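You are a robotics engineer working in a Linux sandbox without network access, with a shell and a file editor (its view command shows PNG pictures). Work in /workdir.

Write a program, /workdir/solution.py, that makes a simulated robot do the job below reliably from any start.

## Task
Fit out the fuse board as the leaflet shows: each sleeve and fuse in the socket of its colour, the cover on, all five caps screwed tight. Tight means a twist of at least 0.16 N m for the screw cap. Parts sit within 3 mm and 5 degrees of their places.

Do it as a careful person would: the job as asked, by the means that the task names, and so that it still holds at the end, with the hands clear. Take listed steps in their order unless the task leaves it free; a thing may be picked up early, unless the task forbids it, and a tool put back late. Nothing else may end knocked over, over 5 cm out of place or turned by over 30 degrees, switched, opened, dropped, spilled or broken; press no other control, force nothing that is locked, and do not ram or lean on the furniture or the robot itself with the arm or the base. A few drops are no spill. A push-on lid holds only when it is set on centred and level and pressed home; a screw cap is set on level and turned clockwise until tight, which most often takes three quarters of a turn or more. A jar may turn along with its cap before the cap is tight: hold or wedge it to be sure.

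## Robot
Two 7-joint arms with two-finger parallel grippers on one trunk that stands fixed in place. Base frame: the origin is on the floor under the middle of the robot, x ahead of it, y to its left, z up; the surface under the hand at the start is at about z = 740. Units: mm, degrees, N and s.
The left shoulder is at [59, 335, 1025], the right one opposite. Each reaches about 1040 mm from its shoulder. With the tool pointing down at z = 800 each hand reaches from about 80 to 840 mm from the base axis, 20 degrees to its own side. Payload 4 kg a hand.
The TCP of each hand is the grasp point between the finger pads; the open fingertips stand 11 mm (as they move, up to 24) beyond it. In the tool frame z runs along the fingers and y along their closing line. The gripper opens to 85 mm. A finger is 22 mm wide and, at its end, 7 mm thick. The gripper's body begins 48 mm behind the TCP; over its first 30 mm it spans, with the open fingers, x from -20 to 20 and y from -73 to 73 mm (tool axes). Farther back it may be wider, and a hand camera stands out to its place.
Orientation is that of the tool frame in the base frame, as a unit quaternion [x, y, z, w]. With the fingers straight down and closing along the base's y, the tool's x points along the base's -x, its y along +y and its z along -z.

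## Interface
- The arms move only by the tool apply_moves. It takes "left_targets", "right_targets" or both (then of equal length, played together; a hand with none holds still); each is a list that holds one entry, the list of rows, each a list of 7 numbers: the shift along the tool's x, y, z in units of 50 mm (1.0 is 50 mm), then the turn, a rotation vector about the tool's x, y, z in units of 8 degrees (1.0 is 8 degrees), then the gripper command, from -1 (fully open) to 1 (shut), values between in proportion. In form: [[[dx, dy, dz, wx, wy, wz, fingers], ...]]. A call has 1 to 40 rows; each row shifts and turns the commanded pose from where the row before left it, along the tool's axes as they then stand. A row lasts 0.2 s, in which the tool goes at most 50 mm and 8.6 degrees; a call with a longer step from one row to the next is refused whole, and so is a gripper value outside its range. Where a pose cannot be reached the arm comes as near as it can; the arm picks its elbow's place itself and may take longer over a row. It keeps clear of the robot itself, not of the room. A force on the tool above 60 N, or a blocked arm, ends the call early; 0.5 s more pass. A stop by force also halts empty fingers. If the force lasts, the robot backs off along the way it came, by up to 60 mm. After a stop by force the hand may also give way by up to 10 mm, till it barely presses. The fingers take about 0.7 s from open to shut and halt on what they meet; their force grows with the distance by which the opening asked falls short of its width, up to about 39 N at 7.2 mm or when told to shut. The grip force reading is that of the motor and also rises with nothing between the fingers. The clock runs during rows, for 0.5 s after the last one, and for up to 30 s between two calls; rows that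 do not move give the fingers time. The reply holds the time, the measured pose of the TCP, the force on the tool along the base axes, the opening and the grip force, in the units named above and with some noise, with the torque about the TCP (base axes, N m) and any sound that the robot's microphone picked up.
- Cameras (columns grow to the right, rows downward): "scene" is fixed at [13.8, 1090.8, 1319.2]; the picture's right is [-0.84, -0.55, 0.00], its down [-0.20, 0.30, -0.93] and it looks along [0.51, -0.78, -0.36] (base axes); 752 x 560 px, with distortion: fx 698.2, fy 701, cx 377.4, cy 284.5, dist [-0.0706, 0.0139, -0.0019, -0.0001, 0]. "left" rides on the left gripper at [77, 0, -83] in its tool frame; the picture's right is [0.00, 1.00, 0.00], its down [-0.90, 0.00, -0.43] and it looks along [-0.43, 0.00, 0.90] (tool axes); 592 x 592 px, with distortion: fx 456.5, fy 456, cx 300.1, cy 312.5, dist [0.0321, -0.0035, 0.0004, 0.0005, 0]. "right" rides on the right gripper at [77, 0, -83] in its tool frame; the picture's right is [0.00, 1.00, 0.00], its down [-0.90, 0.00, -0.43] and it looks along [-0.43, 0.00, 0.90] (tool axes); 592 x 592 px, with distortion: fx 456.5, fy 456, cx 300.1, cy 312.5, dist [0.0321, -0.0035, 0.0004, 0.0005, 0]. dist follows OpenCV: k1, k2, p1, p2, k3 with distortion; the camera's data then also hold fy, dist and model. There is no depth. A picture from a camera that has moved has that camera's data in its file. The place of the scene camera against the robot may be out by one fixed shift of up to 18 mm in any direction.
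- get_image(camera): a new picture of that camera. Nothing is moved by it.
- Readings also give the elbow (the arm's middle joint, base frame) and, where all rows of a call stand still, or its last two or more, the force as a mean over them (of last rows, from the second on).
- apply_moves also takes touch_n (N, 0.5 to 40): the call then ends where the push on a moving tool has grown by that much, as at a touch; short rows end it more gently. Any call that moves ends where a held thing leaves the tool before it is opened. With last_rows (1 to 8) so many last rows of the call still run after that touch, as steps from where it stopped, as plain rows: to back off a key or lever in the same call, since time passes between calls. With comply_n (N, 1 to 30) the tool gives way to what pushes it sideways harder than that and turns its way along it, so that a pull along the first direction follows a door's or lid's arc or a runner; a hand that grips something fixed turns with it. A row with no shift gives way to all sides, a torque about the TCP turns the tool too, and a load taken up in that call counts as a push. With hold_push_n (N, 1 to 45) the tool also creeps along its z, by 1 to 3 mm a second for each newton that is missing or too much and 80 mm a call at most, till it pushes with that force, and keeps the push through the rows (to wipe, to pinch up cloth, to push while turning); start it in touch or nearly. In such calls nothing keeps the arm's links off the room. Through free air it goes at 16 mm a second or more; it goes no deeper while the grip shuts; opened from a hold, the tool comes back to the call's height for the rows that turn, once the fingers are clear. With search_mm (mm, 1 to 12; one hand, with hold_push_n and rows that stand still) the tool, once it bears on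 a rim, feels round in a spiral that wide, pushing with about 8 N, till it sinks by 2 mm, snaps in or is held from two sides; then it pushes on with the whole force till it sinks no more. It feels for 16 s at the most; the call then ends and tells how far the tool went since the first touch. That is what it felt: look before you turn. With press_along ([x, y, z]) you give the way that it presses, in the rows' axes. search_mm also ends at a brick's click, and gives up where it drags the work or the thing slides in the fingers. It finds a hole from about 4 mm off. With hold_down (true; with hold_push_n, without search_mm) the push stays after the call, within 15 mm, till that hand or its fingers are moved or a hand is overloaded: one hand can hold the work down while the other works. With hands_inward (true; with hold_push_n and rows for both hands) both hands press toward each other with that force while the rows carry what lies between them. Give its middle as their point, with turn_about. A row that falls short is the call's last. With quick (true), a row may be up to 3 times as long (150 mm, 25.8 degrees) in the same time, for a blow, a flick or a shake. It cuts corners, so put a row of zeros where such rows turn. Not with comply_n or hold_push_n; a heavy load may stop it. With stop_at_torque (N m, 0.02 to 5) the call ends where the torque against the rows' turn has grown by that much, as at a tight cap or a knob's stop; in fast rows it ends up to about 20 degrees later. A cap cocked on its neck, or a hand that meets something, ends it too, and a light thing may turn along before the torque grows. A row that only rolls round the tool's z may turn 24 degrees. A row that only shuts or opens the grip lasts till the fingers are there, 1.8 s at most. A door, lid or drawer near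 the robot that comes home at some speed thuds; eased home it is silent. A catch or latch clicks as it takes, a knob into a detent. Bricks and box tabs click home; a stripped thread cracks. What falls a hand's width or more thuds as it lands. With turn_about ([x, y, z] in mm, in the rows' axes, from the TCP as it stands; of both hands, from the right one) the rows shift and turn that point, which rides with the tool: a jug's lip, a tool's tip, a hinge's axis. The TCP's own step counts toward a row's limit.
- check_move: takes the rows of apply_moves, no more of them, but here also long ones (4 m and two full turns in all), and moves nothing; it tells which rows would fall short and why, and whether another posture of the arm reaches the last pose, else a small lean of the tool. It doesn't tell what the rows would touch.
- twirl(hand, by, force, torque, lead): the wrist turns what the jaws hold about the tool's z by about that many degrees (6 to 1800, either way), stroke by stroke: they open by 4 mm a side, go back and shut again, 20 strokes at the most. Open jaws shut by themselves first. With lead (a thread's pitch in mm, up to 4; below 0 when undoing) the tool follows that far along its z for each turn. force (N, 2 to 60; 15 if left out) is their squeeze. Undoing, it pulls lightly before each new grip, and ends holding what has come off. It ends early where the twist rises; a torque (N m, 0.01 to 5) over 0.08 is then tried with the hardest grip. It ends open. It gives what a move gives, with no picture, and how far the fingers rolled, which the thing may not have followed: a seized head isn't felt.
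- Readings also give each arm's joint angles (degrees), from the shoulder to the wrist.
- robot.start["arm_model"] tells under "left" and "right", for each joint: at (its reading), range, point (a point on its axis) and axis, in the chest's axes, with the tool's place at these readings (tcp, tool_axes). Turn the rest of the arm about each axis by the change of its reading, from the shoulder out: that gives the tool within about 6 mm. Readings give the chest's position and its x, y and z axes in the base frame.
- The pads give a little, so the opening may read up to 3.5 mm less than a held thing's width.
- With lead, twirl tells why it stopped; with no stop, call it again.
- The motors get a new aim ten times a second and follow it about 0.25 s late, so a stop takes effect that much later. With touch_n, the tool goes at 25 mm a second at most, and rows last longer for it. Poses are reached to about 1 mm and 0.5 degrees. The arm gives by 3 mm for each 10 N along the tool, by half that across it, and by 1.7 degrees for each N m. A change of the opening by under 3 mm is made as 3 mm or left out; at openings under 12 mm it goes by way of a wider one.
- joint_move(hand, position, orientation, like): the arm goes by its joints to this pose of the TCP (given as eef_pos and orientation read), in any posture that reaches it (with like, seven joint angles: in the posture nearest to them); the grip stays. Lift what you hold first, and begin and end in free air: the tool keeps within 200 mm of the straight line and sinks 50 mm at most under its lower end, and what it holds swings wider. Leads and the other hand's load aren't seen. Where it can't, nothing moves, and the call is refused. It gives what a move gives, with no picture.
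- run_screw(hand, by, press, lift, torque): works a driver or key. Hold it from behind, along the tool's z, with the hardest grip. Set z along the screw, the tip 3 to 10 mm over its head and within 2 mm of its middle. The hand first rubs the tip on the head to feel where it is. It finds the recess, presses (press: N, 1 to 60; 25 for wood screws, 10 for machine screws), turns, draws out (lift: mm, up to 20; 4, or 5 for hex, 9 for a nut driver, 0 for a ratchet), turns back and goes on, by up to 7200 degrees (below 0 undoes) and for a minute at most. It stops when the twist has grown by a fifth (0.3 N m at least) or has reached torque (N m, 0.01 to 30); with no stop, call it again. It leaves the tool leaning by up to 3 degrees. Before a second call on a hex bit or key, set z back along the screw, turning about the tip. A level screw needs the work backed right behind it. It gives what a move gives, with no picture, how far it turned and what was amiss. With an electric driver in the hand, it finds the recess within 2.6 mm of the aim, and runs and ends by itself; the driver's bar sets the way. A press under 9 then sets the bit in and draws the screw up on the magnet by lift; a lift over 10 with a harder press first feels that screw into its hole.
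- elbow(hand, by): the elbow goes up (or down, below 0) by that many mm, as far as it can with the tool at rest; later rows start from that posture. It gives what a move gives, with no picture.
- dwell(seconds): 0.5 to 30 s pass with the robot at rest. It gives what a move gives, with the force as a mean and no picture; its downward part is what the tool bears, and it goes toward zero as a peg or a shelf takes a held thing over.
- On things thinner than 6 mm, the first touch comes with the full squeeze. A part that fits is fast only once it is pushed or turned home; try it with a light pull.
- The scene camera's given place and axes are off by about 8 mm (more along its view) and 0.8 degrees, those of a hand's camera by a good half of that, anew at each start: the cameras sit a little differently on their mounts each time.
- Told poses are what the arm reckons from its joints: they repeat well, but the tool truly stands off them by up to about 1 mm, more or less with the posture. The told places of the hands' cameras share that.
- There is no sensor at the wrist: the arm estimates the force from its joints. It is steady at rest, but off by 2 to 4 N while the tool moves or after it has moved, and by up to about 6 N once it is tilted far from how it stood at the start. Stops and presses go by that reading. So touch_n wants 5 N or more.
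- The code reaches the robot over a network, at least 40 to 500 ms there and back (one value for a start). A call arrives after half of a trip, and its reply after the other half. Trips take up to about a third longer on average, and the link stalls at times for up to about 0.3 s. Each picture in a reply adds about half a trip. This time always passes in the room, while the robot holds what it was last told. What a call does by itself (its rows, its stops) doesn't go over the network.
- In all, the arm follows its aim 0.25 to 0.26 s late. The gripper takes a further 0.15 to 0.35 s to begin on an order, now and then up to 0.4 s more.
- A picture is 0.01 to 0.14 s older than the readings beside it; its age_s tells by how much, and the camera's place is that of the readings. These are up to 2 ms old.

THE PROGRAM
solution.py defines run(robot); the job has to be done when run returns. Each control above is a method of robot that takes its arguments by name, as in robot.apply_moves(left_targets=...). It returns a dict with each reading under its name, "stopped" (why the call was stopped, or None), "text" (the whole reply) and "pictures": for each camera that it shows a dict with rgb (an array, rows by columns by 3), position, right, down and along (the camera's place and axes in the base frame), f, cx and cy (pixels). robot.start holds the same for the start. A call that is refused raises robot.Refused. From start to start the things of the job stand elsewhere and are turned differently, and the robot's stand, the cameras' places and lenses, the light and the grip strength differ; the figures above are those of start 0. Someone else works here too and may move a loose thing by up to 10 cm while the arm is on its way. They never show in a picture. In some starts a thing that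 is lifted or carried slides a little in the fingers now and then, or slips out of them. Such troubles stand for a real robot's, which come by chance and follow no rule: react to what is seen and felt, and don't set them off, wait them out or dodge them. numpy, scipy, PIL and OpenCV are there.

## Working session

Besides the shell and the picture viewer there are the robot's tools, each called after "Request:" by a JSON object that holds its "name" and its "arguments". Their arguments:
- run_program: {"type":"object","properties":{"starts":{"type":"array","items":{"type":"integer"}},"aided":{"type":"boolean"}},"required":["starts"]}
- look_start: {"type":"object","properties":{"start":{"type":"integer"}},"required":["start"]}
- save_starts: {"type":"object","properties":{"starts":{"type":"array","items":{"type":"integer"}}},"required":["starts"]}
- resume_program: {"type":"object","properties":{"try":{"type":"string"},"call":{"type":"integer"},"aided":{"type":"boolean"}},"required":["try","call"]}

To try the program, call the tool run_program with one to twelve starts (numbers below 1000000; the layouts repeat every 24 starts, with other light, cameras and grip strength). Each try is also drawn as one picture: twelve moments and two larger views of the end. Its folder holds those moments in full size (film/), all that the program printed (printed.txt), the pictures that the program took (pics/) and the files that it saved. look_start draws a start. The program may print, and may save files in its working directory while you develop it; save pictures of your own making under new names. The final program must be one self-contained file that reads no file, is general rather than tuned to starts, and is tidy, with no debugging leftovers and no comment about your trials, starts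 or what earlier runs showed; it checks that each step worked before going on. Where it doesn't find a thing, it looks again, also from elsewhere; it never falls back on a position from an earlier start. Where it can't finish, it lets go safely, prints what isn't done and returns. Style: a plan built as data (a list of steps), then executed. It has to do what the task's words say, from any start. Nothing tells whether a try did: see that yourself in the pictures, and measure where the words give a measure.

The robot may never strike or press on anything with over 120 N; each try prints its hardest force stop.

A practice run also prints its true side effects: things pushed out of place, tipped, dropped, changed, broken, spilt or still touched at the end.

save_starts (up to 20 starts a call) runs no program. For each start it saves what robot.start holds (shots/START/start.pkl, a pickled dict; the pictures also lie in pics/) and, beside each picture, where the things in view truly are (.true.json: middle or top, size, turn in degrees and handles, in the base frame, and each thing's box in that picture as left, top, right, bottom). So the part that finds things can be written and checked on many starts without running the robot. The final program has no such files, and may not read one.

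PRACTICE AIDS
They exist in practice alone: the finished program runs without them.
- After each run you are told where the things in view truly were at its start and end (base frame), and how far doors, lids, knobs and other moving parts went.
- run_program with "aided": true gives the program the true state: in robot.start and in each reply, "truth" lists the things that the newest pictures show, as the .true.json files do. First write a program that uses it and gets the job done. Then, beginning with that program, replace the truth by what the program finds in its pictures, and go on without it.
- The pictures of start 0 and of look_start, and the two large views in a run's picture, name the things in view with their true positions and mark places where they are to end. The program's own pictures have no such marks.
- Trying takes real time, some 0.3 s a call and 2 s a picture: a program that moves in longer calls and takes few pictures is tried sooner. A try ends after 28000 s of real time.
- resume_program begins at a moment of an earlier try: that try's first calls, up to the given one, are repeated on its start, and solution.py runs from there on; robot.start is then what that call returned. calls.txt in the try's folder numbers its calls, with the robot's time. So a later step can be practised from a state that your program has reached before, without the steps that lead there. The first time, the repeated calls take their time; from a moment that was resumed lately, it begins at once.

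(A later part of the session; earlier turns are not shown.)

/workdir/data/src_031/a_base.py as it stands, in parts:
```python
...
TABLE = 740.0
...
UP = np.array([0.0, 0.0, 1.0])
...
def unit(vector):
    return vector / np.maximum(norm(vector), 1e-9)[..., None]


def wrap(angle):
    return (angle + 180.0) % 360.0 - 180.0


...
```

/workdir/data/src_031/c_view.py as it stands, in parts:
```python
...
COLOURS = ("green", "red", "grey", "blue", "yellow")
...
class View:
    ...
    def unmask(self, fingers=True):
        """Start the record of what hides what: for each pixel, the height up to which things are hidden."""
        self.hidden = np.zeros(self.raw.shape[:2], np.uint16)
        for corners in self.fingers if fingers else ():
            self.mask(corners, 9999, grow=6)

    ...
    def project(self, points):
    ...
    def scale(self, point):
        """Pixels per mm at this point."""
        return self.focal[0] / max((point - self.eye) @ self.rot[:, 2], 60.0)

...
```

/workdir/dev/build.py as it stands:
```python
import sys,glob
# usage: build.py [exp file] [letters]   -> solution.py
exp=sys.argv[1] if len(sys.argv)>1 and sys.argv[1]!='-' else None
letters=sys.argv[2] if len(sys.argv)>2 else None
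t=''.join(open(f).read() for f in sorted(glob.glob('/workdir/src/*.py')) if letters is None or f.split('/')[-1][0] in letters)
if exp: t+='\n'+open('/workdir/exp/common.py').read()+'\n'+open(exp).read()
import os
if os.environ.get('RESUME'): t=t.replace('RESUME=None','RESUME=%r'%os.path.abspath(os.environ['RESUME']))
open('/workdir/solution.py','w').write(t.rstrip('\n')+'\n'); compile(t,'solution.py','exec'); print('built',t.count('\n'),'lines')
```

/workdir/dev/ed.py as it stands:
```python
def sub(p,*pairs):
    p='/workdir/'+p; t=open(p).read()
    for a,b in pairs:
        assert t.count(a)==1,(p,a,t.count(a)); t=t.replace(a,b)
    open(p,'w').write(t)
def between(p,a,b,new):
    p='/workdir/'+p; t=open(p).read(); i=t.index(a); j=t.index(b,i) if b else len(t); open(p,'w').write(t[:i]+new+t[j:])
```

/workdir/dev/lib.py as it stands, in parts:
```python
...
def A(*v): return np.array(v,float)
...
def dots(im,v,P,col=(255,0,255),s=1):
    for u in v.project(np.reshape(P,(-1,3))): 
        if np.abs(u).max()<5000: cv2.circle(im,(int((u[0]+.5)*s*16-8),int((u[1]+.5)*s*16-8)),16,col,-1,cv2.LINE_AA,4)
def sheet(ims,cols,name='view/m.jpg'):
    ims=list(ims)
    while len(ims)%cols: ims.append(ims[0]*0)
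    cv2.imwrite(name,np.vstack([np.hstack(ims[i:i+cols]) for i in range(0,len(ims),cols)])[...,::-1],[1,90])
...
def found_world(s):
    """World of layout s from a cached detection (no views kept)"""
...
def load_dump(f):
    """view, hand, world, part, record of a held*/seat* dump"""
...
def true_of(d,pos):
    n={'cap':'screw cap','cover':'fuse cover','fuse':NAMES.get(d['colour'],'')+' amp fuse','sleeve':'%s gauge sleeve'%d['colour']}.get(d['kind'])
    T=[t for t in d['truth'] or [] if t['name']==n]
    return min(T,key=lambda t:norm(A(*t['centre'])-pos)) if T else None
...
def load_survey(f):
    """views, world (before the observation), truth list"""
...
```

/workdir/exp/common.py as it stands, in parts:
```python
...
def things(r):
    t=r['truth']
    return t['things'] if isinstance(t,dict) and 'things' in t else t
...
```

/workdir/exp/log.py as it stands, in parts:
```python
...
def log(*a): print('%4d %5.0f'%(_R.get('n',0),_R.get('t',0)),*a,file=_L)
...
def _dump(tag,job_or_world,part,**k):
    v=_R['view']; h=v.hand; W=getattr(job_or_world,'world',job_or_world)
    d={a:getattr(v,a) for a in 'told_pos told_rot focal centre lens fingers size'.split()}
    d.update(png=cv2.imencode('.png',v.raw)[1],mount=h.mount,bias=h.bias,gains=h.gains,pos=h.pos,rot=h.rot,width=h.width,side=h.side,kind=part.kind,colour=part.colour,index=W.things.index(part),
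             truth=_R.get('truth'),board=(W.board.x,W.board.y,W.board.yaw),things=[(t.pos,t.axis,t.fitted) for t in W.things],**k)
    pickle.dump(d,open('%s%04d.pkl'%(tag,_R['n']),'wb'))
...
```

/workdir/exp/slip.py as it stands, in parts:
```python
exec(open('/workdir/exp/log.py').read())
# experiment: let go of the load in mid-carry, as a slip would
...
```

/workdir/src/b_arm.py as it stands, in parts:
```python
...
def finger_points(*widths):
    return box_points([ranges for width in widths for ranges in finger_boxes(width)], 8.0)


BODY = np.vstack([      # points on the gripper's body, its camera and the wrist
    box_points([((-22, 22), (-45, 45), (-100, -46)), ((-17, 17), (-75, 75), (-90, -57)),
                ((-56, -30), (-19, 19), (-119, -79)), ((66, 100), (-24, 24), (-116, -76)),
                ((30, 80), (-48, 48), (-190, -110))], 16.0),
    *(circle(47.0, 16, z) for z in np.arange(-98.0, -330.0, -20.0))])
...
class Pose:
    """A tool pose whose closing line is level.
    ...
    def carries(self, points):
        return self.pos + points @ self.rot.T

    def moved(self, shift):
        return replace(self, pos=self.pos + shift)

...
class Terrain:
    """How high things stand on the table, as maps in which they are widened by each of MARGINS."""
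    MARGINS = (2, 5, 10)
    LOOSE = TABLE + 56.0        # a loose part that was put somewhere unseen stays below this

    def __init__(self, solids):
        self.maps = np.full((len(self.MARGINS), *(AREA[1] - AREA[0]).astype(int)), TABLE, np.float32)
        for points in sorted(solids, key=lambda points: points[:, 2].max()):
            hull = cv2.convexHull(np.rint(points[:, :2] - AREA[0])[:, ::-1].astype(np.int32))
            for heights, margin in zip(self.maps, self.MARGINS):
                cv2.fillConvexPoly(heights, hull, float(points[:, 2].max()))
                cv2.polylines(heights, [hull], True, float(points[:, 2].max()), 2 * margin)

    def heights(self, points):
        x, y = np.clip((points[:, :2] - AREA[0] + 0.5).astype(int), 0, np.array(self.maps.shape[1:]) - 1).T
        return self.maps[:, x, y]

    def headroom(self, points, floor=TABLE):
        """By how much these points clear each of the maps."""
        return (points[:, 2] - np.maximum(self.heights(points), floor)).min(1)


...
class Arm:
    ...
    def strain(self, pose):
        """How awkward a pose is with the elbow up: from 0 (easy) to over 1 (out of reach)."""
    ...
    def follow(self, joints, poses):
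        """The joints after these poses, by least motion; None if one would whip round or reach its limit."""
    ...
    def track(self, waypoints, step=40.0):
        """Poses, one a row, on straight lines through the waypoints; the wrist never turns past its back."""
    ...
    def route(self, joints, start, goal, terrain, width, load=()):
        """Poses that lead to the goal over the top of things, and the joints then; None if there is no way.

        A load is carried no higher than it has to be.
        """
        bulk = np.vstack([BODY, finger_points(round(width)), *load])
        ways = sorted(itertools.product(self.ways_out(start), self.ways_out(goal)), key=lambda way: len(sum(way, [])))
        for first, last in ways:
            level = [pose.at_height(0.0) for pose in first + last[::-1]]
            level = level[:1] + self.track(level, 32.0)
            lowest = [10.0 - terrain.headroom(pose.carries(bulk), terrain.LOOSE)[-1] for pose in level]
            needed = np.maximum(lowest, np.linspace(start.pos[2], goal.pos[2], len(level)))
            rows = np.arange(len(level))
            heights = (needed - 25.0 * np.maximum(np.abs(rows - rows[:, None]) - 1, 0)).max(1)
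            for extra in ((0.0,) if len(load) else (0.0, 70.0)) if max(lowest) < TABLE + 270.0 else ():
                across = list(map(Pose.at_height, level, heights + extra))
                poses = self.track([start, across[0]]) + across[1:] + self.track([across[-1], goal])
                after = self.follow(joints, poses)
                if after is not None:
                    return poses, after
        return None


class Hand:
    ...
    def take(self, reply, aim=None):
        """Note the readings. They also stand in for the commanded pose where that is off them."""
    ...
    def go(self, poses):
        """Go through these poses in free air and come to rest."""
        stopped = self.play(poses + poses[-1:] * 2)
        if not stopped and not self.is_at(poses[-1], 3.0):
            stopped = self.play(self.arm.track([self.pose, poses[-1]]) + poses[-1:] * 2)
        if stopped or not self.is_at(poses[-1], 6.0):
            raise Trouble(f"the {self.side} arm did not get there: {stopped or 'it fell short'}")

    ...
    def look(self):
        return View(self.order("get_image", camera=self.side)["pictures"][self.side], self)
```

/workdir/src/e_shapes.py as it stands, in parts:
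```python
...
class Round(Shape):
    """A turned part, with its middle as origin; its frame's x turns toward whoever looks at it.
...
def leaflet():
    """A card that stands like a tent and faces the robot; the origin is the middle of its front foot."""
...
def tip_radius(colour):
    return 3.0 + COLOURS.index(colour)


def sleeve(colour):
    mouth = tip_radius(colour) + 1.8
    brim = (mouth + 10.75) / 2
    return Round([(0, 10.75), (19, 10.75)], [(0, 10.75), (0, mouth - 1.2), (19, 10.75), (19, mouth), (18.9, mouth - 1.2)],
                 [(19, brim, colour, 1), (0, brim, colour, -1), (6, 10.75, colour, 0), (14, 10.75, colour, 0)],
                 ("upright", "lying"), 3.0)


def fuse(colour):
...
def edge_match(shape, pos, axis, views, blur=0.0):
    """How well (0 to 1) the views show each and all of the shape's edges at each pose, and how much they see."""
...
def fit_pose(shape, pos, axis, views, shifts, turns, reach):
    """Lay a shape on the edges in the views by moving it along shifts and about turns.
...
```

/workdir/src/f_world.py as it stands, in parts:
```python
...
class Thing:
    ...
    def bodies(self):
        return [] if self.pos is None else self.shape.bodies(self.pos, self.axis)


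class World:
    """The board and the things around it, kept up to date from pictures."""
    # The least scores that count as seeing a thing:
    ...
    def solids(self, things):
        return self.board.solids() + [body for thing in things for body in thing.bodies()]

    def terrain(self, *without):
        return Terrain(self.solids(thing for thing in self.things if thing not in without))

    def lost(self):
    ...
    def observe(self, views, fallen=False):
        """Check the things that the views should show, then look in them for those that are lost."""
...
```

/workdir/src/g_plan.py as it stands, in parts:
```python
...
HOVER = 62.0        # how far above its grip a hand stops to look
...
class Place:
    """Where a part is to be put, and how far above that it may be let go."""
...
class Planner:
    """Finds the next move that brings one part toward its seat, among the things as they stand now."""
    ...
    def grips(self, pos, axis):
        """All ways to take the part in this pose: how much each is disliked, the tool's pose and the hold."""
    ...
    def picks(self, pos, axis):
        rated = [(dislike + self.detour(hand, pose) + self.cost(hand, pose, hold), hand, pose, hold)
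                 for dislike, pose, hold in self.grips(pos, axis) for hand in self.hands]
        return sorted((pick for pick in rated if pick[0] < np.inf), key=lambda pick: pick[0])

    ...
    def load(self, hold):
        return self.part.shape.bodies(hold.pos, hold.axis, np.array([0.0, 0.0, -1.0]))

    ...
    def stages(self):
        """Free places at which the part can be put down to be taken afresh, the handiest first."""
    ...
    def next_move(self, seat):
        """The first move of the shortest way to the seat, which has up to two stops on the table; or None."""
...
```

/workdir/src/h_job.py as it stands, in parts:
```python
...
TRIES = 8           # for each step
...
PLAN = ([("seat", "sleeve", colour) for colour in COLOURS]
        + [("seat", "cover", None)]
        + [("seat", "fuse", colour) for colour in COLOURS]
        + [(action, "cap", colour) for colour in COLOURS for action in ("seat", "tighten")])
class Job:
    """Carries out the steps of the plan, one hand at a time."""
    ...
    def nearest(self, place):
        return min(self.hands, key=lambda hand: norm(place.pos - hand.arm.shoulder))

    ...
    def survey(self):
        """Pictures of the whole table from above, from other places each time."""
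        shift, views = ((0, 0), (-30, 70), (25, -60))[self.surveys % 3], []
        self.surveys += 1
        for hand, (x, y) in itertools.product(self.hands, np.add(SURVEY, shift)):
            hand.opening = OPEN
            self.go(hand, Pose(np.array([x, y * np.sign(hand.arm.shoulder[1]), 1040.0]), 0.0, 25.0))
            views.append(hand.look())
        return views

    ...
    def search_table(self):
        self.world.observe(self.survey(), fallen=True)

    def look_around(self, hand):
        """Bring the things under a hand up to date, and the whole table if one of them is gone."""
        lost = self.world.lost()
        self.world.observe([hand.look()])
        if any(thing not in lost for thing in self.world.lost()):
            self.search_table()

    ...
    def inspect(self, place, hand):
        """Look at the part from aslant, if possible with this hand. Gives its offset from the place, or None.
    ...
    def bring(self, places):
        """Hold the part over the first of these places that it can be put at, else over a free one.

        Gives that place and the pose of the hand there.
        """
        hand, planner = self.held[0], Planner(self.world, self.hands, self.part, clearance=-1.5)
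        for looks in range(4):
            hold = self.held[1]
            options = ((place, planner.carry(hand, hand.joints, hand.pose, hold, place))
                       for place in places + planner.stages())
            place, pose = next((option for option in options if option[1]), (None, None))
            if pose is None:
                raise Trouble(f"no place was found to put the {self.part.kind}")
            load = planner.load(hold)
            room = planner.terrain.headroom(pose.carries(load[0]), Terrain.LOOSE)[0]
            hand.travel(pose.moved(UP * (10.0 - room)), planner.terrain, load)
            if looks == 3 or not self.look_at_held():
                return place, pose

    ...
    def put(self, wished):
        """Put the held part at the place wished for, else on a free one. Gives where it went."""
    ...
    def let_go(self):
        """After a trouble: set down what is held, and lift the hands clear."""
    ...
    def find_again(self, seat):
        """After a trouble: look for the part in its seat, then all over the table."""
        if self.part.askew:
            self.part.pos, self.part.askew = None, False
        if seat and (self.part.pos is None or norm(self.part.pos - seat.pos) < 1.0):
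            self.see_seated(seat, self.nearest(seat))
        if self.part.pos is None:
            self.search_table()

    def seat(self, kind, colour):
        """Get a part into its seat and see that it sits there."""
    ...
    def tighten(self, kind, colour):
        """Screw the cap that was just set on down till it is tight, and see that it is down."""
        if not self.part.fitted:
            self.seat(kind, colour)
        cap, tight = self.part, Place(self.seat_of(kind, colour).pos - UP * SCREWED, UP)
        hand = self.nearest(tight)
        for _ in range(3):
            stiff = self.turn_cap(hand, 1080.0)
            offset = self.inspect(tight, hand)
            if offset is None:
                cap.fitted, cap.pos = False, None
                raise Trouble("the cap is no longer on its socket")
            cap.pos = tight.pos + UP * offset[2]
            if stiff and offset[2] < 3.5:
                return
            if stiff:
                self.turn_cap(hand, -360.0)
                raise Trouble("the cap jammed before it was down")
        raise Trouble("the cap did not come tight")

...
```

```bash
cd /workdir; awk '$1>=355' runs/033_start3/log.txt | cut -c1-170 | grep -v Traceback | head -50; cat dev/p1.py
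```

```text
 360  1047 take  cap r [ 838.9 -413.8  757. ] yaw -7 tilt 37 open 47 w 34.3 hold [-6.6  0.   8.2] lag [ 0.3 -0.1 -0.7] err [-0.1  1.2  0. ] tilt 90
 361  1050   STOP apply_moves stopped in row 7 (right hand): the held thing left the tool; the commanded pose is now the measured one
 361  1050 >>> Trying again: the right arm did not get there: stopped in row 7 (right hand): the held thing left the tool; the commanded pose is now the measured one.
 363  1053 let_go
 365  1057   height None  err [ -0.9 -59.5   9. ] tilt 0
 391  1109   found  cap [ 969.1 -395.1  757. ] [0.3 0.9 0. ] 
 391  1109 survey; lost: []
 402  1144 take  cap r [ 861.9 -487.   757. ] yaw -60 tilt 37 open 47 w 34.3 hold [-6.4  0.   7.6] lag [-0.1 -0.3 -0.1] err [-0.1  1.   0. ] tilt 90
 404  1151   held  d [0. 0. 0.] ang 0.0 same was err [-0.4 -0.6  0.1] tilt 90
 408  1160   lower ok yaw 0 tilt 37 at [430.5   0.  768.9] off [-0.5 -0.2 -2.3] touch STAGE [1. 0. 0.]
 419  1187 take  cap l [429.5  -3.  757. ] yaw 0 tilt -12 open 47 w 33.3 hold [-7.8  0.  13.8] lag [-0.  -0.2  0.1] err [-0.5 -0.   0. ] tilt 90
 421  1194   held  d [0. 0. 0.] ang 0.0 same was err [-1.4  0.1 -0.6] tilt 0
 425  1202   lower ok yaw 0 tilt 78 at [585.3 -79.5 815.6] off [ 0.2 -0.1 -3.2] touch 
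 429  1212   height 1.0  err [-0.9  0.5  0. ] tilt 0
 436  1305   twirl ['fingers rolled: 872.0', 'strokes: 7', 'stopped: the twist at the wrist rose to the torque asked for'] [597.0, -78.5, 818.8]
 440  1311   height 0.5  err [-0.9  0.5  0. ] tilt 0
 447  1327 take  cap r [ 697.1 -510.2  757. ] yaw -104 tilt -35 open 47 w 34.3 hold [-7.   0.  15.7] lag [-0.4 -0.3  1.1] err [0.1 0.8 0. ] tilt 90
 449  1334 INJECTED slip  cap row 21 of 28 far 78
 449  1334 >>> Trying again: the held thing left the tool.
 451  1338 let_go
 453  1343   height None  err [ -0.8 -59.5   9. ] tilt 0
 480  1402   found  cap [ 680.1 -461.9  757. ] [0.8 0.6 0. ] 
 480  1402 survey; lost: []
 489  1429 take  cap r [ 680.8 -462.7  757. ] yaw 39 tilt -12 open 47 w 34.0 hold [-8.1  0.  13.8] lag [-0.2 -0.1  0.1] err [-0.2  0.3  0. ] tilt 90
 491  1435 INJECTED slip  cap row 11 of 17 far 95
 491  1435 >>> Trying again: the held thing left the tool.
 493  1438 let_go
 496  1447   height None  err [ -0.8 -59.5   9. ] tilt 0
 523  1504   found  cap [ 678.2 -265.8  757. ] [-0.5 -0.8  0. ] 
 523  1504 survey; lost: []
 532  1534 take  cap r [ 678.7 -266.3  757. ] yaw 58 tilt 50 open 47 w 34.3 hold [ 5.3 -0.  18.5] lag [-0.   0.3  0. ] err [-0.3  1.7  0. ] tilt 90
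 534  1541   held  d [0. 0. 0.] ang 0.0 same was err [-0.9  2.3  0.4] tilt 0
 538  1549   lower ok yaw 285 tilt -40 at [ 599.2 -147.1  822.6] off [ 0.1  1.1 -3.4] touch 
 542  1556   height 1.0  err [-0.8  0.5  0. ] tilt 0
 547  1642   twirl ['fingers rolled: 888.0', 'strokes: 7', 'stopped: the twist at the wrist rose to the torque asked for'] [597.0, -138.4, 819.6]
 551  1648   height 0.5  err [-0.8  0.5  0. ] tilt 0
 551  1648 >>> Trying again: the cap cannot be reached.
 551  1648 let_go
 553  1655   height None  err [ -0.7 -59.5   9. ] tilt 0
 580  1713   found  cap [ 969.1 -395.1  757. ] [0.3 0.9 0. ] 
 580  1713 survey; lost: []
 580  1713 >>> Trying again: the cap cannot be reached.
 580  1713 let_go
 584  1731   height None  err [ -0.7 -59.5   9. ] tilt 0
 611  1790   found  cap [ 969.1 -394.8  757. ] [0.3 1.  0. ] 
 611  1790 survey; lost: []
 611  1790 >>> Trying again: the cap cannot be reached.
 611  1790 let_go
 615  1809   height None  err [ -0.7 -59.5   9. ] tilt 0
 642  1867   found  cap [ 969.1 -394.4  757. ] [0.3 1.  0. ] 
exec(open('/workdir/dev/lib.py').read())
def seats(W):
    b=W.board; L=[(W.sleeves[c],Place(b.socket(c,26.5),UP,7.6)) for c in COLOURS]+[(W.cover,Place(b.at([0,0,22.2]),heading(b.yaw+90),2,True,True))]
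    return L+[(W.fuses[c],Place(b.socket(c,46),UP)) for c in COLOURS]+[(W.caps[i],Place(b.socket(c,61),UP)) for i,c in enumerate(COLOURS)]
def simulate(W,hands,tag):
    o=[]; t0=time.process_time()
    for part,seat in seats(W):
        if part.pos is None: o.append('LOST'); continue
        d=''
        for k in range(4):
            P=Planner(W,hands,part); m=P.next_move(seat)
            if m is None: d+=' FAIL(%s %s %s picks %d)'%(part.kind,part.pos,part.axis,len(P.picks(part.pos,part.axis))); break
            d+='%s%.0f%s'%(m.hand.side[0],m.pick.tilt,'x' if abs(m.hold.axis[1])>.7 else '')+('' if m.place is seat else '>'); part.pos,part.axis=m.place.pos,m.place.axis
            if m.place is seat: break
        part.pos,part.axis,part.fitted=seat.pos-UP*9*(part.kind=='cap'),seat.axis,True; o.append(d)
    print(tag,'%.0fs'%(time.process_time()-t0),' '.join(o[:5]),'|',o[5],'|',' '.join(o[6:11]),'|',' '.join(o[11:]),flush=True)
if __name__=='__main__':
  for s in map(int,sys.argv[1:]): W,hands=found_world(s); simulate(W,hands,s)
```

```bash
cd /workdir; export OMP_NUM_THREADS=1 OPENBLAS_NUM_THREADS=1; cat > dev/p2.py <<'E'
exec(open('/workdir/dev/lib.py').read())
W,hands=found_world(3)
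for t in W.things[2:]: t.pos=None
cap=W.caps[0]; cap.pos=A(969.1,-395.1,757); cap.axis=unit(A(.3,.95,0))
P=Planner(W,hands,cap); print(len(P.picks(cap.pos,cap.axis)))
h=hands[1]
for d,pose,hold in P.grips(cap.pos,cap.axis):
    s=h.arm.strain(pose); s2=h.arm.strain(pose.moved(UP*HOVER))
    if s<1.3:
        room=P.terrain.headroom(pose.carries(finger_points(hold.width,hold.opening)))
        print('%.1f yaw %.0f tilt %.0f strain %.2f %.2f'%(d,wrap(pose.yaw),pose.tilt,s,s2),hold.width,hold.pos,room,P.terrain.headroom(pose.carries(BODY)))
E
python dev/p2.py | head -40
```

```text
0
1.7 yaw -18 tilt 37 strain 0.99 9.00 50.0 [-0.   -0.   16.97] [-203.27 -213.66 -219.52] [-209.9 -209.9 -209.9]
2.0 yaw -18 tilt 37 strain 0.99 9.00 50.0 [-0.   -0.   16.97] [-203.27 -213.66 -219.52] [-209.9 -209.9 -209.9]
1.0 yaw -18 tilt 50 strain 0.64 0.62 50.0 [-0.    0.    9.97] [-228.23 -230.01 -234.72] [-229.18 -229.18 -229.18]
1.4 yaw -18 tilt 50 strain 0.64 0.62 50.0 [-0.    0.    9.97] [-220.52 -230.01 -234.72] [-229.18 -229.18 -229.18]
1.4 yaw -18 tilt 50 strain 0.61 0.59 50.0 [ 0.    0.   14.97] [-226.8  -229.73 -234.44] [-225.97 -225.97 -234.64]
1.7 yaw -18 tilt 50 strain 0.61 0.59 50.0 [ 0.    0.   14.97] [-226.8  -230.63 -235.34] [-225.97 -225.97 -234.64]
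1.7 yaw -18 tilt 50 strain 0.60 0.58 50.0 [-0.    0.   16.97] [-228.44 -230.22 -234.94] [-224.68 -224.68 -233.36]
2.0 yaw -18 tilt 50 strain 0.60 0.58 50.0 [-0.    0.   16.97] [-225.51 -230.22 -234.94] [-224.68 -224.68 -233.36]
1.0 yaw -18 tilt 60 strain 0.45 0.39 50.0 [ 0.   -0.    9.97] [-237.52 -241.19 -242.57] [-241.3  -241.3  -248.05]
1.4 yaw -18 tilt 60 strain 0.45 0.39 50.0 [ 0.   -0.    9.97] [-238.22 -238.91 -242.57] [-241.3  -241.3  -248.05]
1.4 yaw -18 tilt 60 strain 0.41 0.36 50.0 [-0.    0.   14.97] [-238.69 -240.07 -245.05] [-238.8  -245.55 -245.55]
1.7 yaw -18 tilt 60 strain 0.41 0.36 50.0 [-0.    0.   14.97] [-236.41 -240.07 -243.74] [-238.8  -245.55 -245.55]
1.7 yaw -18 tilt 60 strain 0.40 0.34 50.0 [ 0.   -0.   16.97] [-237.69 -239.07 -245.44] [-237.8  -244.55 -244.55]
2.0 yaw -18 tilt 60 strain 0.40 0.34 50.0 [ 0.   -0.   16.97] [-238.38 -239.07 -245.44] [-237.8  -244.55 -244.55]
```

```bash
cd /workdir; export OMP_NUM_THREADS=1 OPENBLAS_NUM_THREADS=1; cat > dev/v3.py <<'E'
exec(open('/workdir/dev/lib.py').read())
views,W,tr=load_survey(sys.argv[1]); p=A(*map(float,sys.argv[2:5])); ims=[]
print(W.leaflet.pos,W.leaflet.axis,[t for t in tr if 'leaf' in t['name']])
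for v in views:
    u=v.project(p)
    if (u>0).all() and (u<592).all():
        im=v.raw.copy()
        for b in W.leaflet.bodies(): dots(im,v,b)
        ims.append(im)
sheet(ims,2)
E
ls runs/033_start3/survey* | head -20 | tr '\n' ' '; python dev/v3.py runs/033_start3/survey0611.pkl 969 -395 757
```

```text
runs/033_start3/survey0391.pkl runs/033_start3/survey0480.pkl runs/033_start3/survey0523.pkl runs/033_start3/survey0580.pkl runs/033_start3/survey0611.pkl runs/033_start3/survey0642.pkl runs/033_start3/survey0673.pkl runs/033_start3/survey0703.pkl runs/033_start3/survey0734.pkl runs/033_start3/survey0765.pkl [791.48 -99.38 744.  ] [0.15 0.99 0.  ] []
```

View /workdir/view/m.jpg

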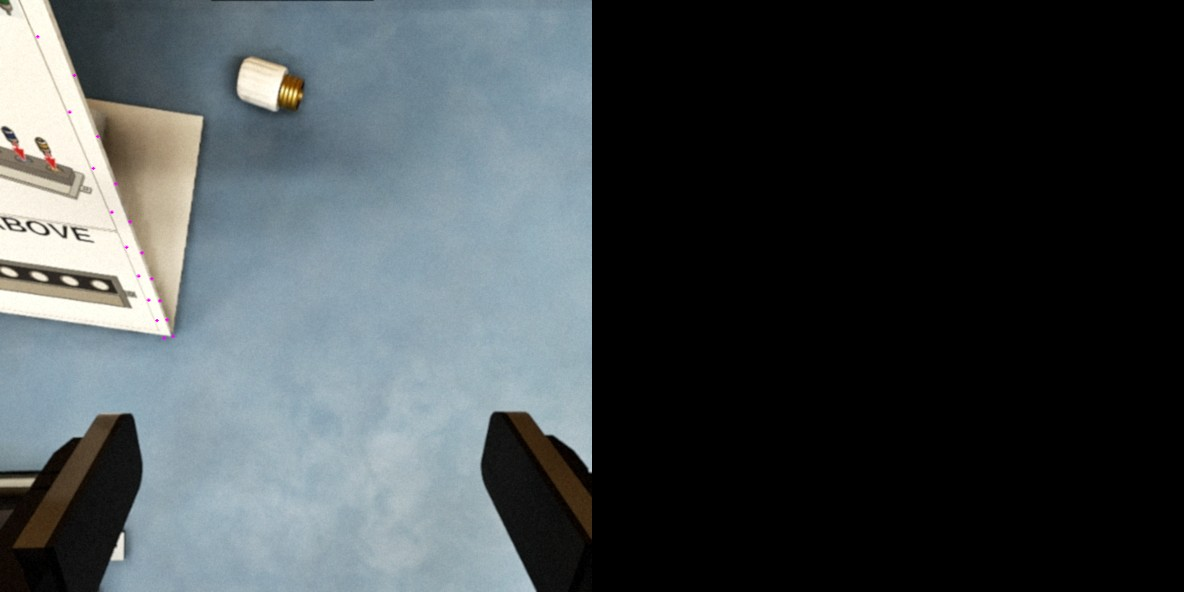

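```bash
cd /workdir; cp -r src data/src_033; cat > /tmp/e.py <<'E'
exec(open('/workdir/dev/ed.py').read())
sub('src/b_arm.py',
('''    """How high things stand on the table, as maps in which they are widened by each of MARGINS."""
    MARGINS = (2, 5, 10)
    LOOSE = TABLE + 56.0        # a loose part that was put somewhere unseen stays below this

    def __init__(self, solids):
''','''    """How high things stand on the table, as maps in which they are widened by each of MARGINS.

    A loose thing may have been put somewhere else unseen, so anywhere can be as high as loose.
    """
    MARGINS = (2, 5, 10)
    TALLEST = TABLE + 56.0      # no loose thing stands higher

    def __init__(self, solids, loose=TALLEST):
        self.loose = loose
'''),
('''        A load is carried no higher than it has to be.
        """
        bulk = np.vstack([BODY, finger_points(round(width)), *load])
''','''        A load is brittle, so it is carried gently and no higher than it has to be.
        """
        bulk, step = np.vstack([BODY, finger_points(round(width)), *load]), 20.0 if len(load) else 32.0
'''),
('''            level = level[:1] + self.track(level, 32.0)
            lowest = [10.0 - terrain.headroom(pose.carries(bulk), terrain.LOOSE)[-1] for pose in level]
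            needed = np.maximum(lowest, np.linspace(start.pos[2], goal.pos[2], len(level)))
            rows = np.arange(len(level))
            heights = (needed - 25.0 * np.maximum(np.abs(rows - rows[:, None]) - 1, 0)).max(1)
            for extra in ((0.0,) if len(load) else (0.0, 70.0)) if max(lowest) < TABLE + 270.0 else ():
                across = list(map(Pose.at_height, level, heights + extra))
                poses = self.track([start, across[0]]) + across[1:] + self.track([across[-1], goal])
''','''            level = level[:1] + self.track(level, step)
            lowest = [10.0 - terrain.headroom(pose.carries(bulk), terrain.loose - 4.0)[-1] for pose in level]
            rows, straight = np.arange(len(level)), np.linspace(start.pos[2], goal.pos[2], len(level))
            for wished in (straight.min(), straight) if len(load) else (straight, straight + 70.0):
                slopes = 25.0 * np.maximum(np.abs(rows - rows[:, None]) - 1, 0)
                across = list(map(Pose.at_height, level, (np.maximum(lowest, wished) - slopes).max(1)))
                poses = self.track([start, across[0]], step) + across[1:] + self.track([across[-1], goal], step)
'''),
('''                after = self.follow(joints, poses)
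                if after is not None:''','''                after = self.follow(joints, poses) if max(lowest) < TABLE + 270.0 else None
                if after is not None:'''))
sub('src/f_world.py',
('''        return [] if self.pos is None else self.shape.bodies(self.pos, self.axis)
''','''        return [] if self.pos is None else self.shape.bodies(self.pos, self.axis)

    def top(self):
        return max((body[:, 2].max() for body in self.bodies()), default=Terrain.TALLEST)
'''),
('''        return Terrain(self.solids(thing for thing in self.things if thing not in without))
''','''        things = [thing for thing in self.things if thing not in without]
        loose = (thing.top() for thing in things if not thing.fitted and thing is not self.leaflet)
        return Terrain(self.solids(things), min(max(loose), Terrain.TALLEST))
'''))
sub('src/h_job.py',
('Terrain.LOOSE','planner.terrain.loose'),
('((0, 0), (-30, 70), (25, -60))','((0, 0), (-30, -60), (25, -25))'),
('''        if self.part.pos is None:
            self.search_table()

    def seat(''','''        for _ in range(3):
            if self.part.pos is None:
                self.search_table()

    def seat('''))
E
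python /tmp/e.py; grep -n "LOOSE" -r src exp dev/*.py | head; export OMP_NUM_THREADS=1 OPENBLAS_NUM_THREADS=1; (python dev/p1.py $(seq 0 11) > /tmp/p_a.txt 2>&1 &) ; python dev/p1.py $(seq 12 23) > /tmp/p_b.txt 2>&1; sleep 20; cat /tmp/p_a.txt /tmp/p_b.txt | cut -c1-170; cat /tmp/p_a.txt /tmp/p_b.txt | tr -cd '>' | wc -c
```

```text
exp/r1.py:17:    room=P.terrain.headroom(pose.carries(load[0]),Terrain.LOOSE)[0]
dev/c1.py:18:        room=P.terrain.headroom(pose.carries(load[0]),Terrain.LOOSE)[0]
0 15s l0 l0 l0 l12>r0 l37>r0 | r12 | l25 l12 r25 r12 l25 | r-12 r-35 l-35 r25>l-12 r-25
1 14s l0 l0 l0 l0 l0 | l12 | l25 l0 l25 l12 l12 | l37x>r-25 r-25 r-35 l50 r50
2 16s l0 l37>r0 l0 r0 l0>r0 | r0 | l12 l12 r12 l25 l25>l-12 | r25>l-25 r25>l-12 r12>l-12 r-35 r60
3 21s l25>l0 r0 l37>r0 r0 l12>r0 | r12 | l12 r12 l12 l25 r25 | l50 r-25 r50 r37>l-12 r50x>l-12
4 13s l0 l0 l0 l0 l0 | l25 | l25 l0 l12 l12 l25 | l50 r60 r-35 r-25 l50
5 16s l0 l25>r0 r0 r0 r0 | r12 | l12 l12 l25 r25 r12 | r-25 r-25 r-35 r-12 r-25
6 16s l50>l0 l0 r37>l0 l0 l0 | l12 | l0 l25 l12 l12 l12 | r-25 r-35 r-25 r-25 r50
7 20s l0 l25>l0 l25>l0 l0 l0 | r37 | l-12 l0 l0 l0 l12 | r12>r-25 l-35 r-35 l-35 l50
8 14s l0 l0 l0 l37>l0 r0 | l25 | l0 l12 l12 l25 l37 | r25>r-25 r-12 r-25 l-35 r-12
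9 17s l25>l0 l0 l0 l0 l0 | l12 | l25 l0 l37 l0 l12 | r25x>l-25 r-25 r-12 r-25 r12>l-25
10 14s l0 l0 r0 r0 l0>r0 | l37 | l37 l12 l37 l25 r12 | r-12 r25x>l-12 r-12 r-12 r-35
11 17s l0 l25>l0 l0 l25>r0 l0 | r12 | l25 l0 l12 l12 l37 | r-12 r-25 r50 r50 l-35
12 15s l0 l0 l0 l25>r0 l0>r0 | r12 | l25 l12 r37 l25 r25 | r-35 r-25 r50 r-25 r-35
13 18s l25>l0 l37>l0 r0 l0>r0 r0 | l37 | l12 l12 r12 l25 l25 | r-25 l50 r50 r-12 r50
14 14s l37>l0 l0 l0 l0 l0 | l25 | l0 l0 l12 l12 l37 | r25>l-25 r25x>r-25 l50 l50 r50
15 15s l0 l0 l0 l0 l0 | l12 | l0 l25 l0 l12 l25 | r-25 r25>r-12 r-12 r25>r-12 l50
16 11s l0 l0 l0 l0 l0 | l12 | l0 l25 l37 l12 l12 | r-12 r-12 r60 r50 r-25
17 15s l0 l0 l0 l0 r0 | r12 | l0 l0 l12 l12 l37 | l50 r-25 r25>r-25 r50 r-25
18 14s l0 l0 l0 l0 l37>l0 | l12 | l0 l0 l0 l25 l12 | r-25 l50 r60 l50 r50
19 13s l0 l0 l0 l0 l0 | l12 | l0 l0 l0 l25 l12 | r-12 r-25 r60 r-35 r-35
20 16s l0 l25>r0 r0 r0 r0 | r12 | r12 l12 l12 l25 l25 | r-25 r-35 l50 r-25 r50
21 14s l0 l0 l0 r0 r0 | l12 | l0 l25 l25 l12 l12 | r-25 r25>r-25 r-12 r-12 r0>l-12
22 16s l0 l25>l0 l0 l25>l0 l0 | l37 | l0 l37 l12 l12 l12 | r-12 l-25 r-12 l-35 r50
23 16s r25>l0 l0 l0 l0 l0 | l12 | l0 l0 l12 l25 r12 | l-12 r25>r-12 r25>l-12 r-35 r-12
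50
```

```bash
cd /workdir; export OMP_NUM_THREADS=1 OPENBLAS_NUM_THREADS=1; grep -h "take.*sleeve" runs/0[23]*/log.txt | awk '{print $NF}' | sort | uniq -c; grep -h " height " runs/0[23]*/log.txt | awk '{print $NF}' | sort | uniq -c; grep -A12 "take green sleeve" runs/033_start6/log.txt | cut -c1-160 | head -30; python - <<'E'
import pickle
for s in range(24):
    b,top,P=pickle.load(open(f'/workdir/data/world{s}.pkl','rb'))
    print(''.join('L' if abs(a[2])<.5 else 'U' if a[2]>0 else 'I' for p,a in P[13:]),end=' ')
E
```

```text
    283 0
      1 0.2]
      1 0.5]
      1 180
      1 90
    974 0
     27 180
      3 2
      1 8
      1 89
      9 90
  51   150 take green sleeve l [926.1 284.5 749.5] yaw 0 tilt 50 open 34 w 21.2 hold [-5.6  0.  24.8] lag [-0.1 -0.4  0.3] err [0.1 0.5 0.5] tilt 0
  53   156   held  d [0. 0. 0.] ang 0.0 same was err [0.2 1.5 0. ] tilt 1
  57   164   lower ok yaw 0 tilt 50 at [434.6   0.  771.7] off [ 0.5 -0.1 -1.8]  STAGE [0. 0. 1.]
  66   184 take green sleeve l [450.8  -1.3 749.5] yaw 0 tilt 0 open 34 w 21.2 hold [ 0.1  0.  28. ] lag [ 0.1 -0.2 -0.3] err [ 0.8 -0.3  0.5] tilt 0
  67   185   STOP apply_moves stopped in row 5 (left hand): the held thing left the tool; the commanded pose is now the measured one
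  67   185 >>> Trying again: the left arm did not get there: stopped in row 5 (left hand): the held thing left the tool; the commanded pose is now the measured 
  69   189 let_go
  71   194   height None  err [122.2 126.6  16.5] tilt 90
  97   250   found green sleeve [476.3  12.  750.8] [ 0. -1.  0.] 
  97   250 survey; lost: []
 109   296 take green sleeve r [476.6  13.  750.8] yaw 93 tilt 50 open 34 w 21.9 hold [ 1.9  0.  24.4] lag [0.5 0.3 0.7] err [0.6 0.  0.8] tilt 90
 111   301   held  d [0. 0. 0.] ang 0.0 same was err [0.4 0.1 0.5] tilt 179
 115   310   lower ok yaw 135 tilt -40 at [440.   10.  771.5] off [-0.4  0.1 -1.8] touch STAGE [0. 0. 1.]
 126   338 take green sleeve l [449.7  -0.1 749.5] yaw 0 tilt 0 open 34 w 21.6 hold [ 0.3  0.  27.6] lag [ 0.3 -0.2  0.1] err [-0.3 -0.1  0.5] tilt 180
 128   342   held  d [0. 0. 0.] ang 0.0 same was err [ 0.4 -0.4 -0.3] tilt 180
 132   350   lower ok yaw 0 tilt 0 at [597.9 139.6 801.7] off [ 0.4  0.3 -1.2] touch 
 136   358   height 0.0  err [-0.8 -0.4  0.5] tilt 180
 143   374 take red sleeve l [636.9 437.4 749.5] yaw 0 tilt 0 open 34 w 21.6 hold [-0.   0.  27.5] lag [ 0.  -0.6  0.2] err [-0.1  0.4  0.5] tilt 0
 145   378   held  d [0. 0. 0.] ang 0.0 same was err [ 0.2  0.2 -0.7] tilt 1
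 149   387   lower ok yaw 0 tilt 0 at [598.1  79.6 801.6] off [ 0.2  0.5 -1.2] touch 
 153   396   height -0.5  err [ 0.2 -0.4  0.5] tilt 0
 161   421 take grey sleeve r [773.8   3.8 749.5] yaw 15 tilt 37 open 34 w 20.7 hold [-5.2  0.  25.9] lag [-0.6 -0.2 -0.2] err [-0.2 -0.2  0.5] tilt 0
 163   425   held  d [0. 0. 0.] ang 0.0 same was err [-0.5 -1.  -0.1] tilt 1
 167   434   lower ok yaw 90 tilt 37 at [450.  -11.5 775.3] off [-0.7 -0.3 -1.9]  STAGE [0. 0. 1.]
 177   461 take grey sleeve l [449.7  -0.2 749.5] yaw 0 tilt 0 open 34 w 21.9 hold [ 0.5  0.  28.1] lag [ 0.5 -0.  -0.4] err [ 0.7 -1.2  0.5] tilt 0
 179   464   held  d [0. 0. 0.] ang 0.0 same was err [ 0.4 -0.3  0.3] tilt 0
UUUUU UUUUU UUUUU UUUUU UUUUU UUUUU UUUUU UUUUU UUUUU UUUUU UUUUU UUUUU UUUUU UUUUU UUUUU UUUUU UUUUU UUUUU UUUUU UUUUU UUUUU UUUUU UUUUU UUUUU 
```

```bash
cd /workdir; export OMP_NUM_THREADS=1 OPENBLAS_NUM_THREADS=1; grep  " height .*tilt 180" runs/0[23]*/log.txt | cut -d: -f1 | uniq -c; cat > dev/v4.py <<'E'
exec(open('/workdir/dev/lib.py').read())
ims=[]
for f in sys.argv[1:]:
    v,h,W,part,d=load_dump(f)
    if 'hold' in d: p=d['pos']+d['rot']@d['hold'][0]
    else: p=d['place'][0]
    u=v.project(p+UP*5); k=int(v.scale(p)*34)
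    ims.append(cv2.resize(cv2.getRectSubPix(v.raw,(k,k),tuple(map(float,u))),(260,260),interpolation=cv2.INTER_CUBIC))
sheet(ims,5)
E
d=runs/033_start6; python dev/v4.py $d/held0053.pkl $d/held0111.pkl $d/held0128.pkl $d/seat0136.pkl $d/held0145.pkl $d/seat0153.pkl $d/held0179.pkl $d/seat0187.pkl $d/held0196.pkl $d/seat0204.pkl $d/held0213.pkl $d/seat0221.pkl $(ls runs/033_start1/held* | head -1) $(ls runs/033_start1/seat* | head -1)  $(ls runs/033_start9/seat* | head -1)
```

```text
      1 runs/024_start12/log.txt
      4 runs/032_start2/log.txt
      7 runs/032_start3/log.txt
      7 runs/032_start6/log.txt
      7 runs/032_start9/log.txt
      1 runs/033_start6/log.txt
```

View /workdir/view/m.jpg

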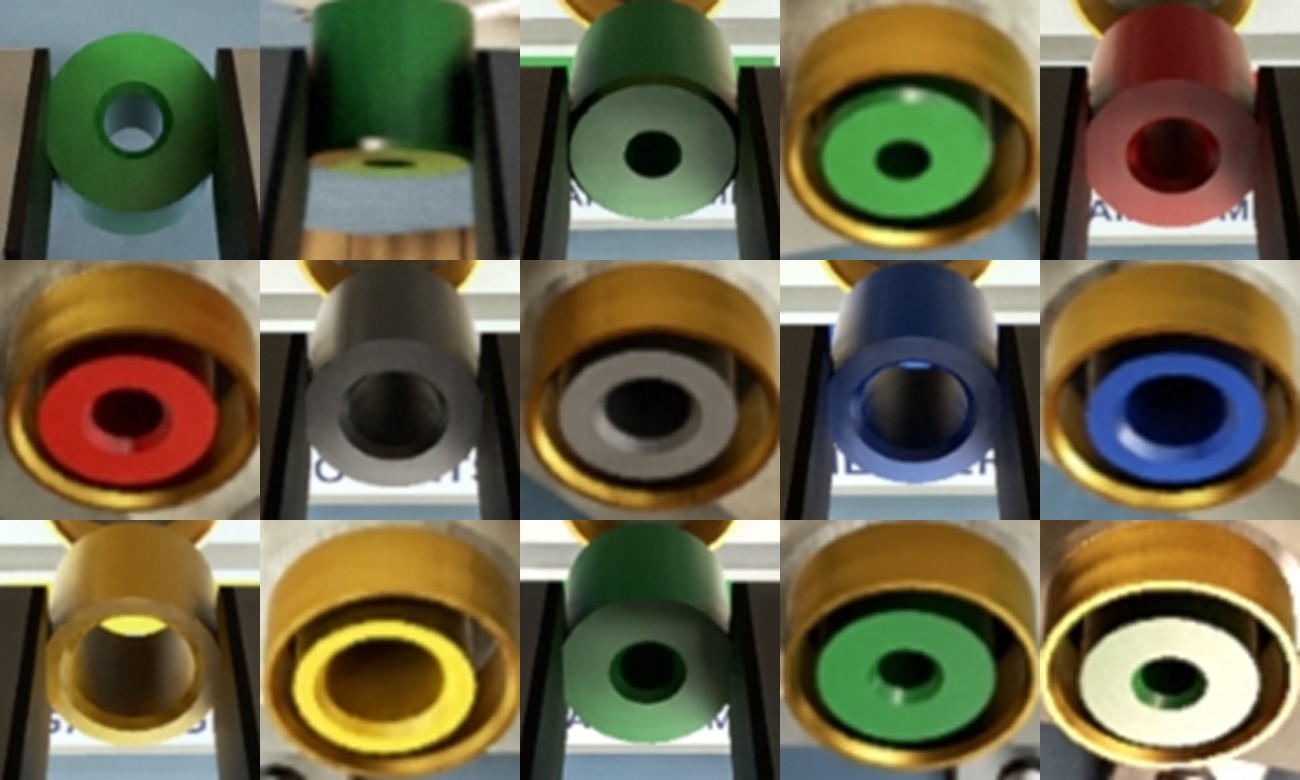

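```bash
cd /workdir; export OMP_NUM_THREADS=1 OPENBLAS_NUM_THREADS=1; cat > /tmp/e.py <<'E'
exec(open('/workdir/dev/ed.py').read())
between('src/e_shapes.py','def sleeve(colour):','def fuse(colour):','''def sleeve(colour):
    """Its bore widens to a mouth at the top, and its foot is bevelled."""
    bore, mouth = tip_radius(colour) + 0.6, tip_radius(colour) + 1.8
    brim = (mouth + 10.75) / 2
    return Round([(0, 9.9), (0.9, 10.75), (19, 10.75)],
                 [(0, 9.9), (0, bore), (19, 10.75), (19, mouth), (18.9, bore)],
                 [(19, brim, colour, 1), (0, brim, colour, -1), (6, 10.75, colour, 0), (14, 10.75, colour, 0)],
                 ("upright", "lying", "inverted"), 3.0)


''')
E
python /tmp/e.py; cat > dev/u1.py <<'E'
exec(open('/workdir/dev/lib.py').read())
R=[]
for f in sorted(sum((glob.glob('runs/%s_start*/held*.pkl'%r) for r in sys.argv[1:]),[])):
    d=pickle.load(open(f,'rb'))
    if d['kind']!='sleeve' or 'index' not in d: continue
    v,h,W,part,d=load_dump(f); pos,axis=d['pos']+d['rot']@d['hold'][0],d['rot']@d['hold'][1]
    t=true_of(d,pos); v.unmask(False); closing=d['rot'][:,1]; sight=unit(pos-v.eye); across=np.cross(sight,closing); S=[]
    el=np.degrees(np.arcsin(-sight@axis))
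    for s in (1,-1):
        p,a=fit_pose(part.shape,pos,s*axis,[v],[across,closing],[2*closing,.5*UP],6.0)
        S.append(edge_match(part.shape,p[None],a[None],[v])[0][0])
    flipped=t and (t['tilt']>90)!=(axis[2]<0)
    R.append((S[0]-S[1],S[0],S[1],el,d['colour'],f[5:],'FLIPPED' if flipped else ''))
R.sort()
print(len(R))
for r in R[:25]+[r for r in R[25:] if r[-1]]: print('%.2f  %.2f %.2f el %.0f %s %s %s'%r)
print(np.percentile([r[0] for r in R],[5,25,50,75]))
E
python dev/u1.py 024 025 026 027 029 030 033
```

```text
214
-0.05  0.60 0.65 el 57 yellow 024_start12/held0141.pkl 
-0.03  0.64 0.67 el 13 green 033_start6/held0111.pkl FLIPPED
-0.03  0.61 0.64 el 56 green 033_start6/held0128.pkl FLIPPED
-0.03  0.51 0.53 el 54 yellow 029_start22/held0151.pkl 
-0.03  0.58 0.61 el 54 yellow 024_start8/held0175.pkl 
-0.02  0.52 0.54 el 55 yellow 033_start13/held0170.pkl 
-0.01  0.47 0.48 el 54 grey 029_start22/held0102.pkl 
-0.01  0.52 0.52 el 55 yellow 030_start102/held0151.pkl 
-0.01  0.49 0.50 el 56 yellow 029_start23/held0136.pkl 
-0.00  0.52 0.52 el 55 yellow 024_start13/held0173.pkl 
0.00  0.50 0.50 el 55 blue 024_start13/held0156.pkl 
0.00  0.64 0.64 el 81 blue 024_start12/held0104.pkl 
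0.00  0.69 0.69 el 77 green 029_start23/held0052.pkl 
0.00  0.54 0.54 el 55 yellow 024_start6/held0151.pkl 
0.00  0.51 0.50 el 54 yellow 029_start4/held0148.pkl 
0.00  0.49 0.48 el 56 grey 030_start104/held0087.pkl 
0.01  0.55 0.54 el 54 yellow 030_start103/held0189.pkl 
0.01  0.52 0.51 el 56 yellow 033_start6/held0213.pkl 
0.01  0.62 0.61 el 52 yellow 024_start10/held0123.pkl 
0.01  0.50 0.49 el 55 yellow 024_start10/held0139.pkl 
0.01  0.58 0.57 el 55 yellow 033_start1/held0121.pkl 
0.01  0.54 0.53 el 57 yellow 030_start104/held0138.pkl 
0.01  0.61 0.60 el 52 yellow 025_start10/held0123.pkl 
0.01  0.56 0.55 el 54 yellow 029_start21/held0122.pkl 
0.02  0.52 0.51 el 55 yellow 029_start14/held0136.pkl 
[0.   0.04 0.08 0.12]
```

```bash
cd /workdir; export OMP_NUM_THREADS=1 OPENBLAS_NUM_THREADS=1; cat exp/common.py; ls runs/033_start6/pics | head -5; cat > exp/flip.py <<'E'
exec(open('/workdir/exp/log.py').read())
# experiment: look at each sleeve upright, turn it over by way of lying, look again
def _rec(job,tag,v):
    _R['view']=v; _dump(tag,job,job.part,place=(job.part.pos,job.part.axis))
def _looks(job,tag):
    part=job.part; place=Place(part.pos,UP)
    for hand in job.hands[:1] if part.pos[1]>0 else job.hands[1:]:
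        P=Planner(job.world,job.hands,part); picks=[p for p in P.picks(part.pos,part.axis) if p[1] is hand]
        if picks:
            hand.opening=picks[0][3].opening; job.go(hand,picks[0][2].moved(UP*HOVER)); v=hand.look(); job.world.observe([v])
            if part.pos is None: return
            _rec(job,tag+'h',v)
    f=World.offset_from; World.offset_from=lambda s,pl,pa,v:_rec(job,tag+'i',v)
    try: job.inspect(Place(part.pos,UP),job.nearest(place))
    finally: World.offset_from=f
def flip(job,kind,colour):
    job.part=part=job.world.sleeves[colour]
    _looks(job,'face'); part.axis=-part.axis
    spot=[s for s in Planner(job.world,job.hands,part).stages() if s.axis[2]>.5][COLOURS.index(colour)%3]; spot.pos=spot.pos+A(-30,0,0)
    for k in range(4):
        m=Planner(job.world,job.hands,part).next_move(spot)
        if m is None: log('no move'); return
        m.hand.opening=m.hold.opening; job.go(m.hand,m.pick.moved(UP*HOVER)); job.look_around(m.hand)
        m=Planner(job.world,job.hands,part).next_move(spot)
        m.hand.opening=m.hold.opening; job.go(m.hand,m.pick.moved(UP*HOVER))
        job.take(m)
        if job.put([m.place]) is spot: break
    _looks(job,'face')
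Job.flip=flip
PLAN[:]=[('flip','sleeve',c) for c in COLOURS]; TRIES=1
_co3=Job.carry_out
def _co4(s,*a):
    try: _co3(s,*a)
    except Exception as e: s.let_go()
Job.carry_out=_co4
E
python dev/build.py exp/flip.py
```

```text
import pickle
np.set_printoptions(precision=1,suppress=True,linewidth=200)
def A(*v): return np.array(v,float)
def things(r):
    t=r['truth']
    return t['things'] if isinstance(t,dict) and 'things' in t else t
def say(h,*a): print(*a,h.pos,'ang',A(h.pose.yaw,h.pose.tilt),'q',h.joints,'w',h.width,h.reply['stopped'] and h.reply['stopped'][:60])
000_left.json
000_left.png
000_right.json
000_right.png
000_scene.json
built 1747 lines
```

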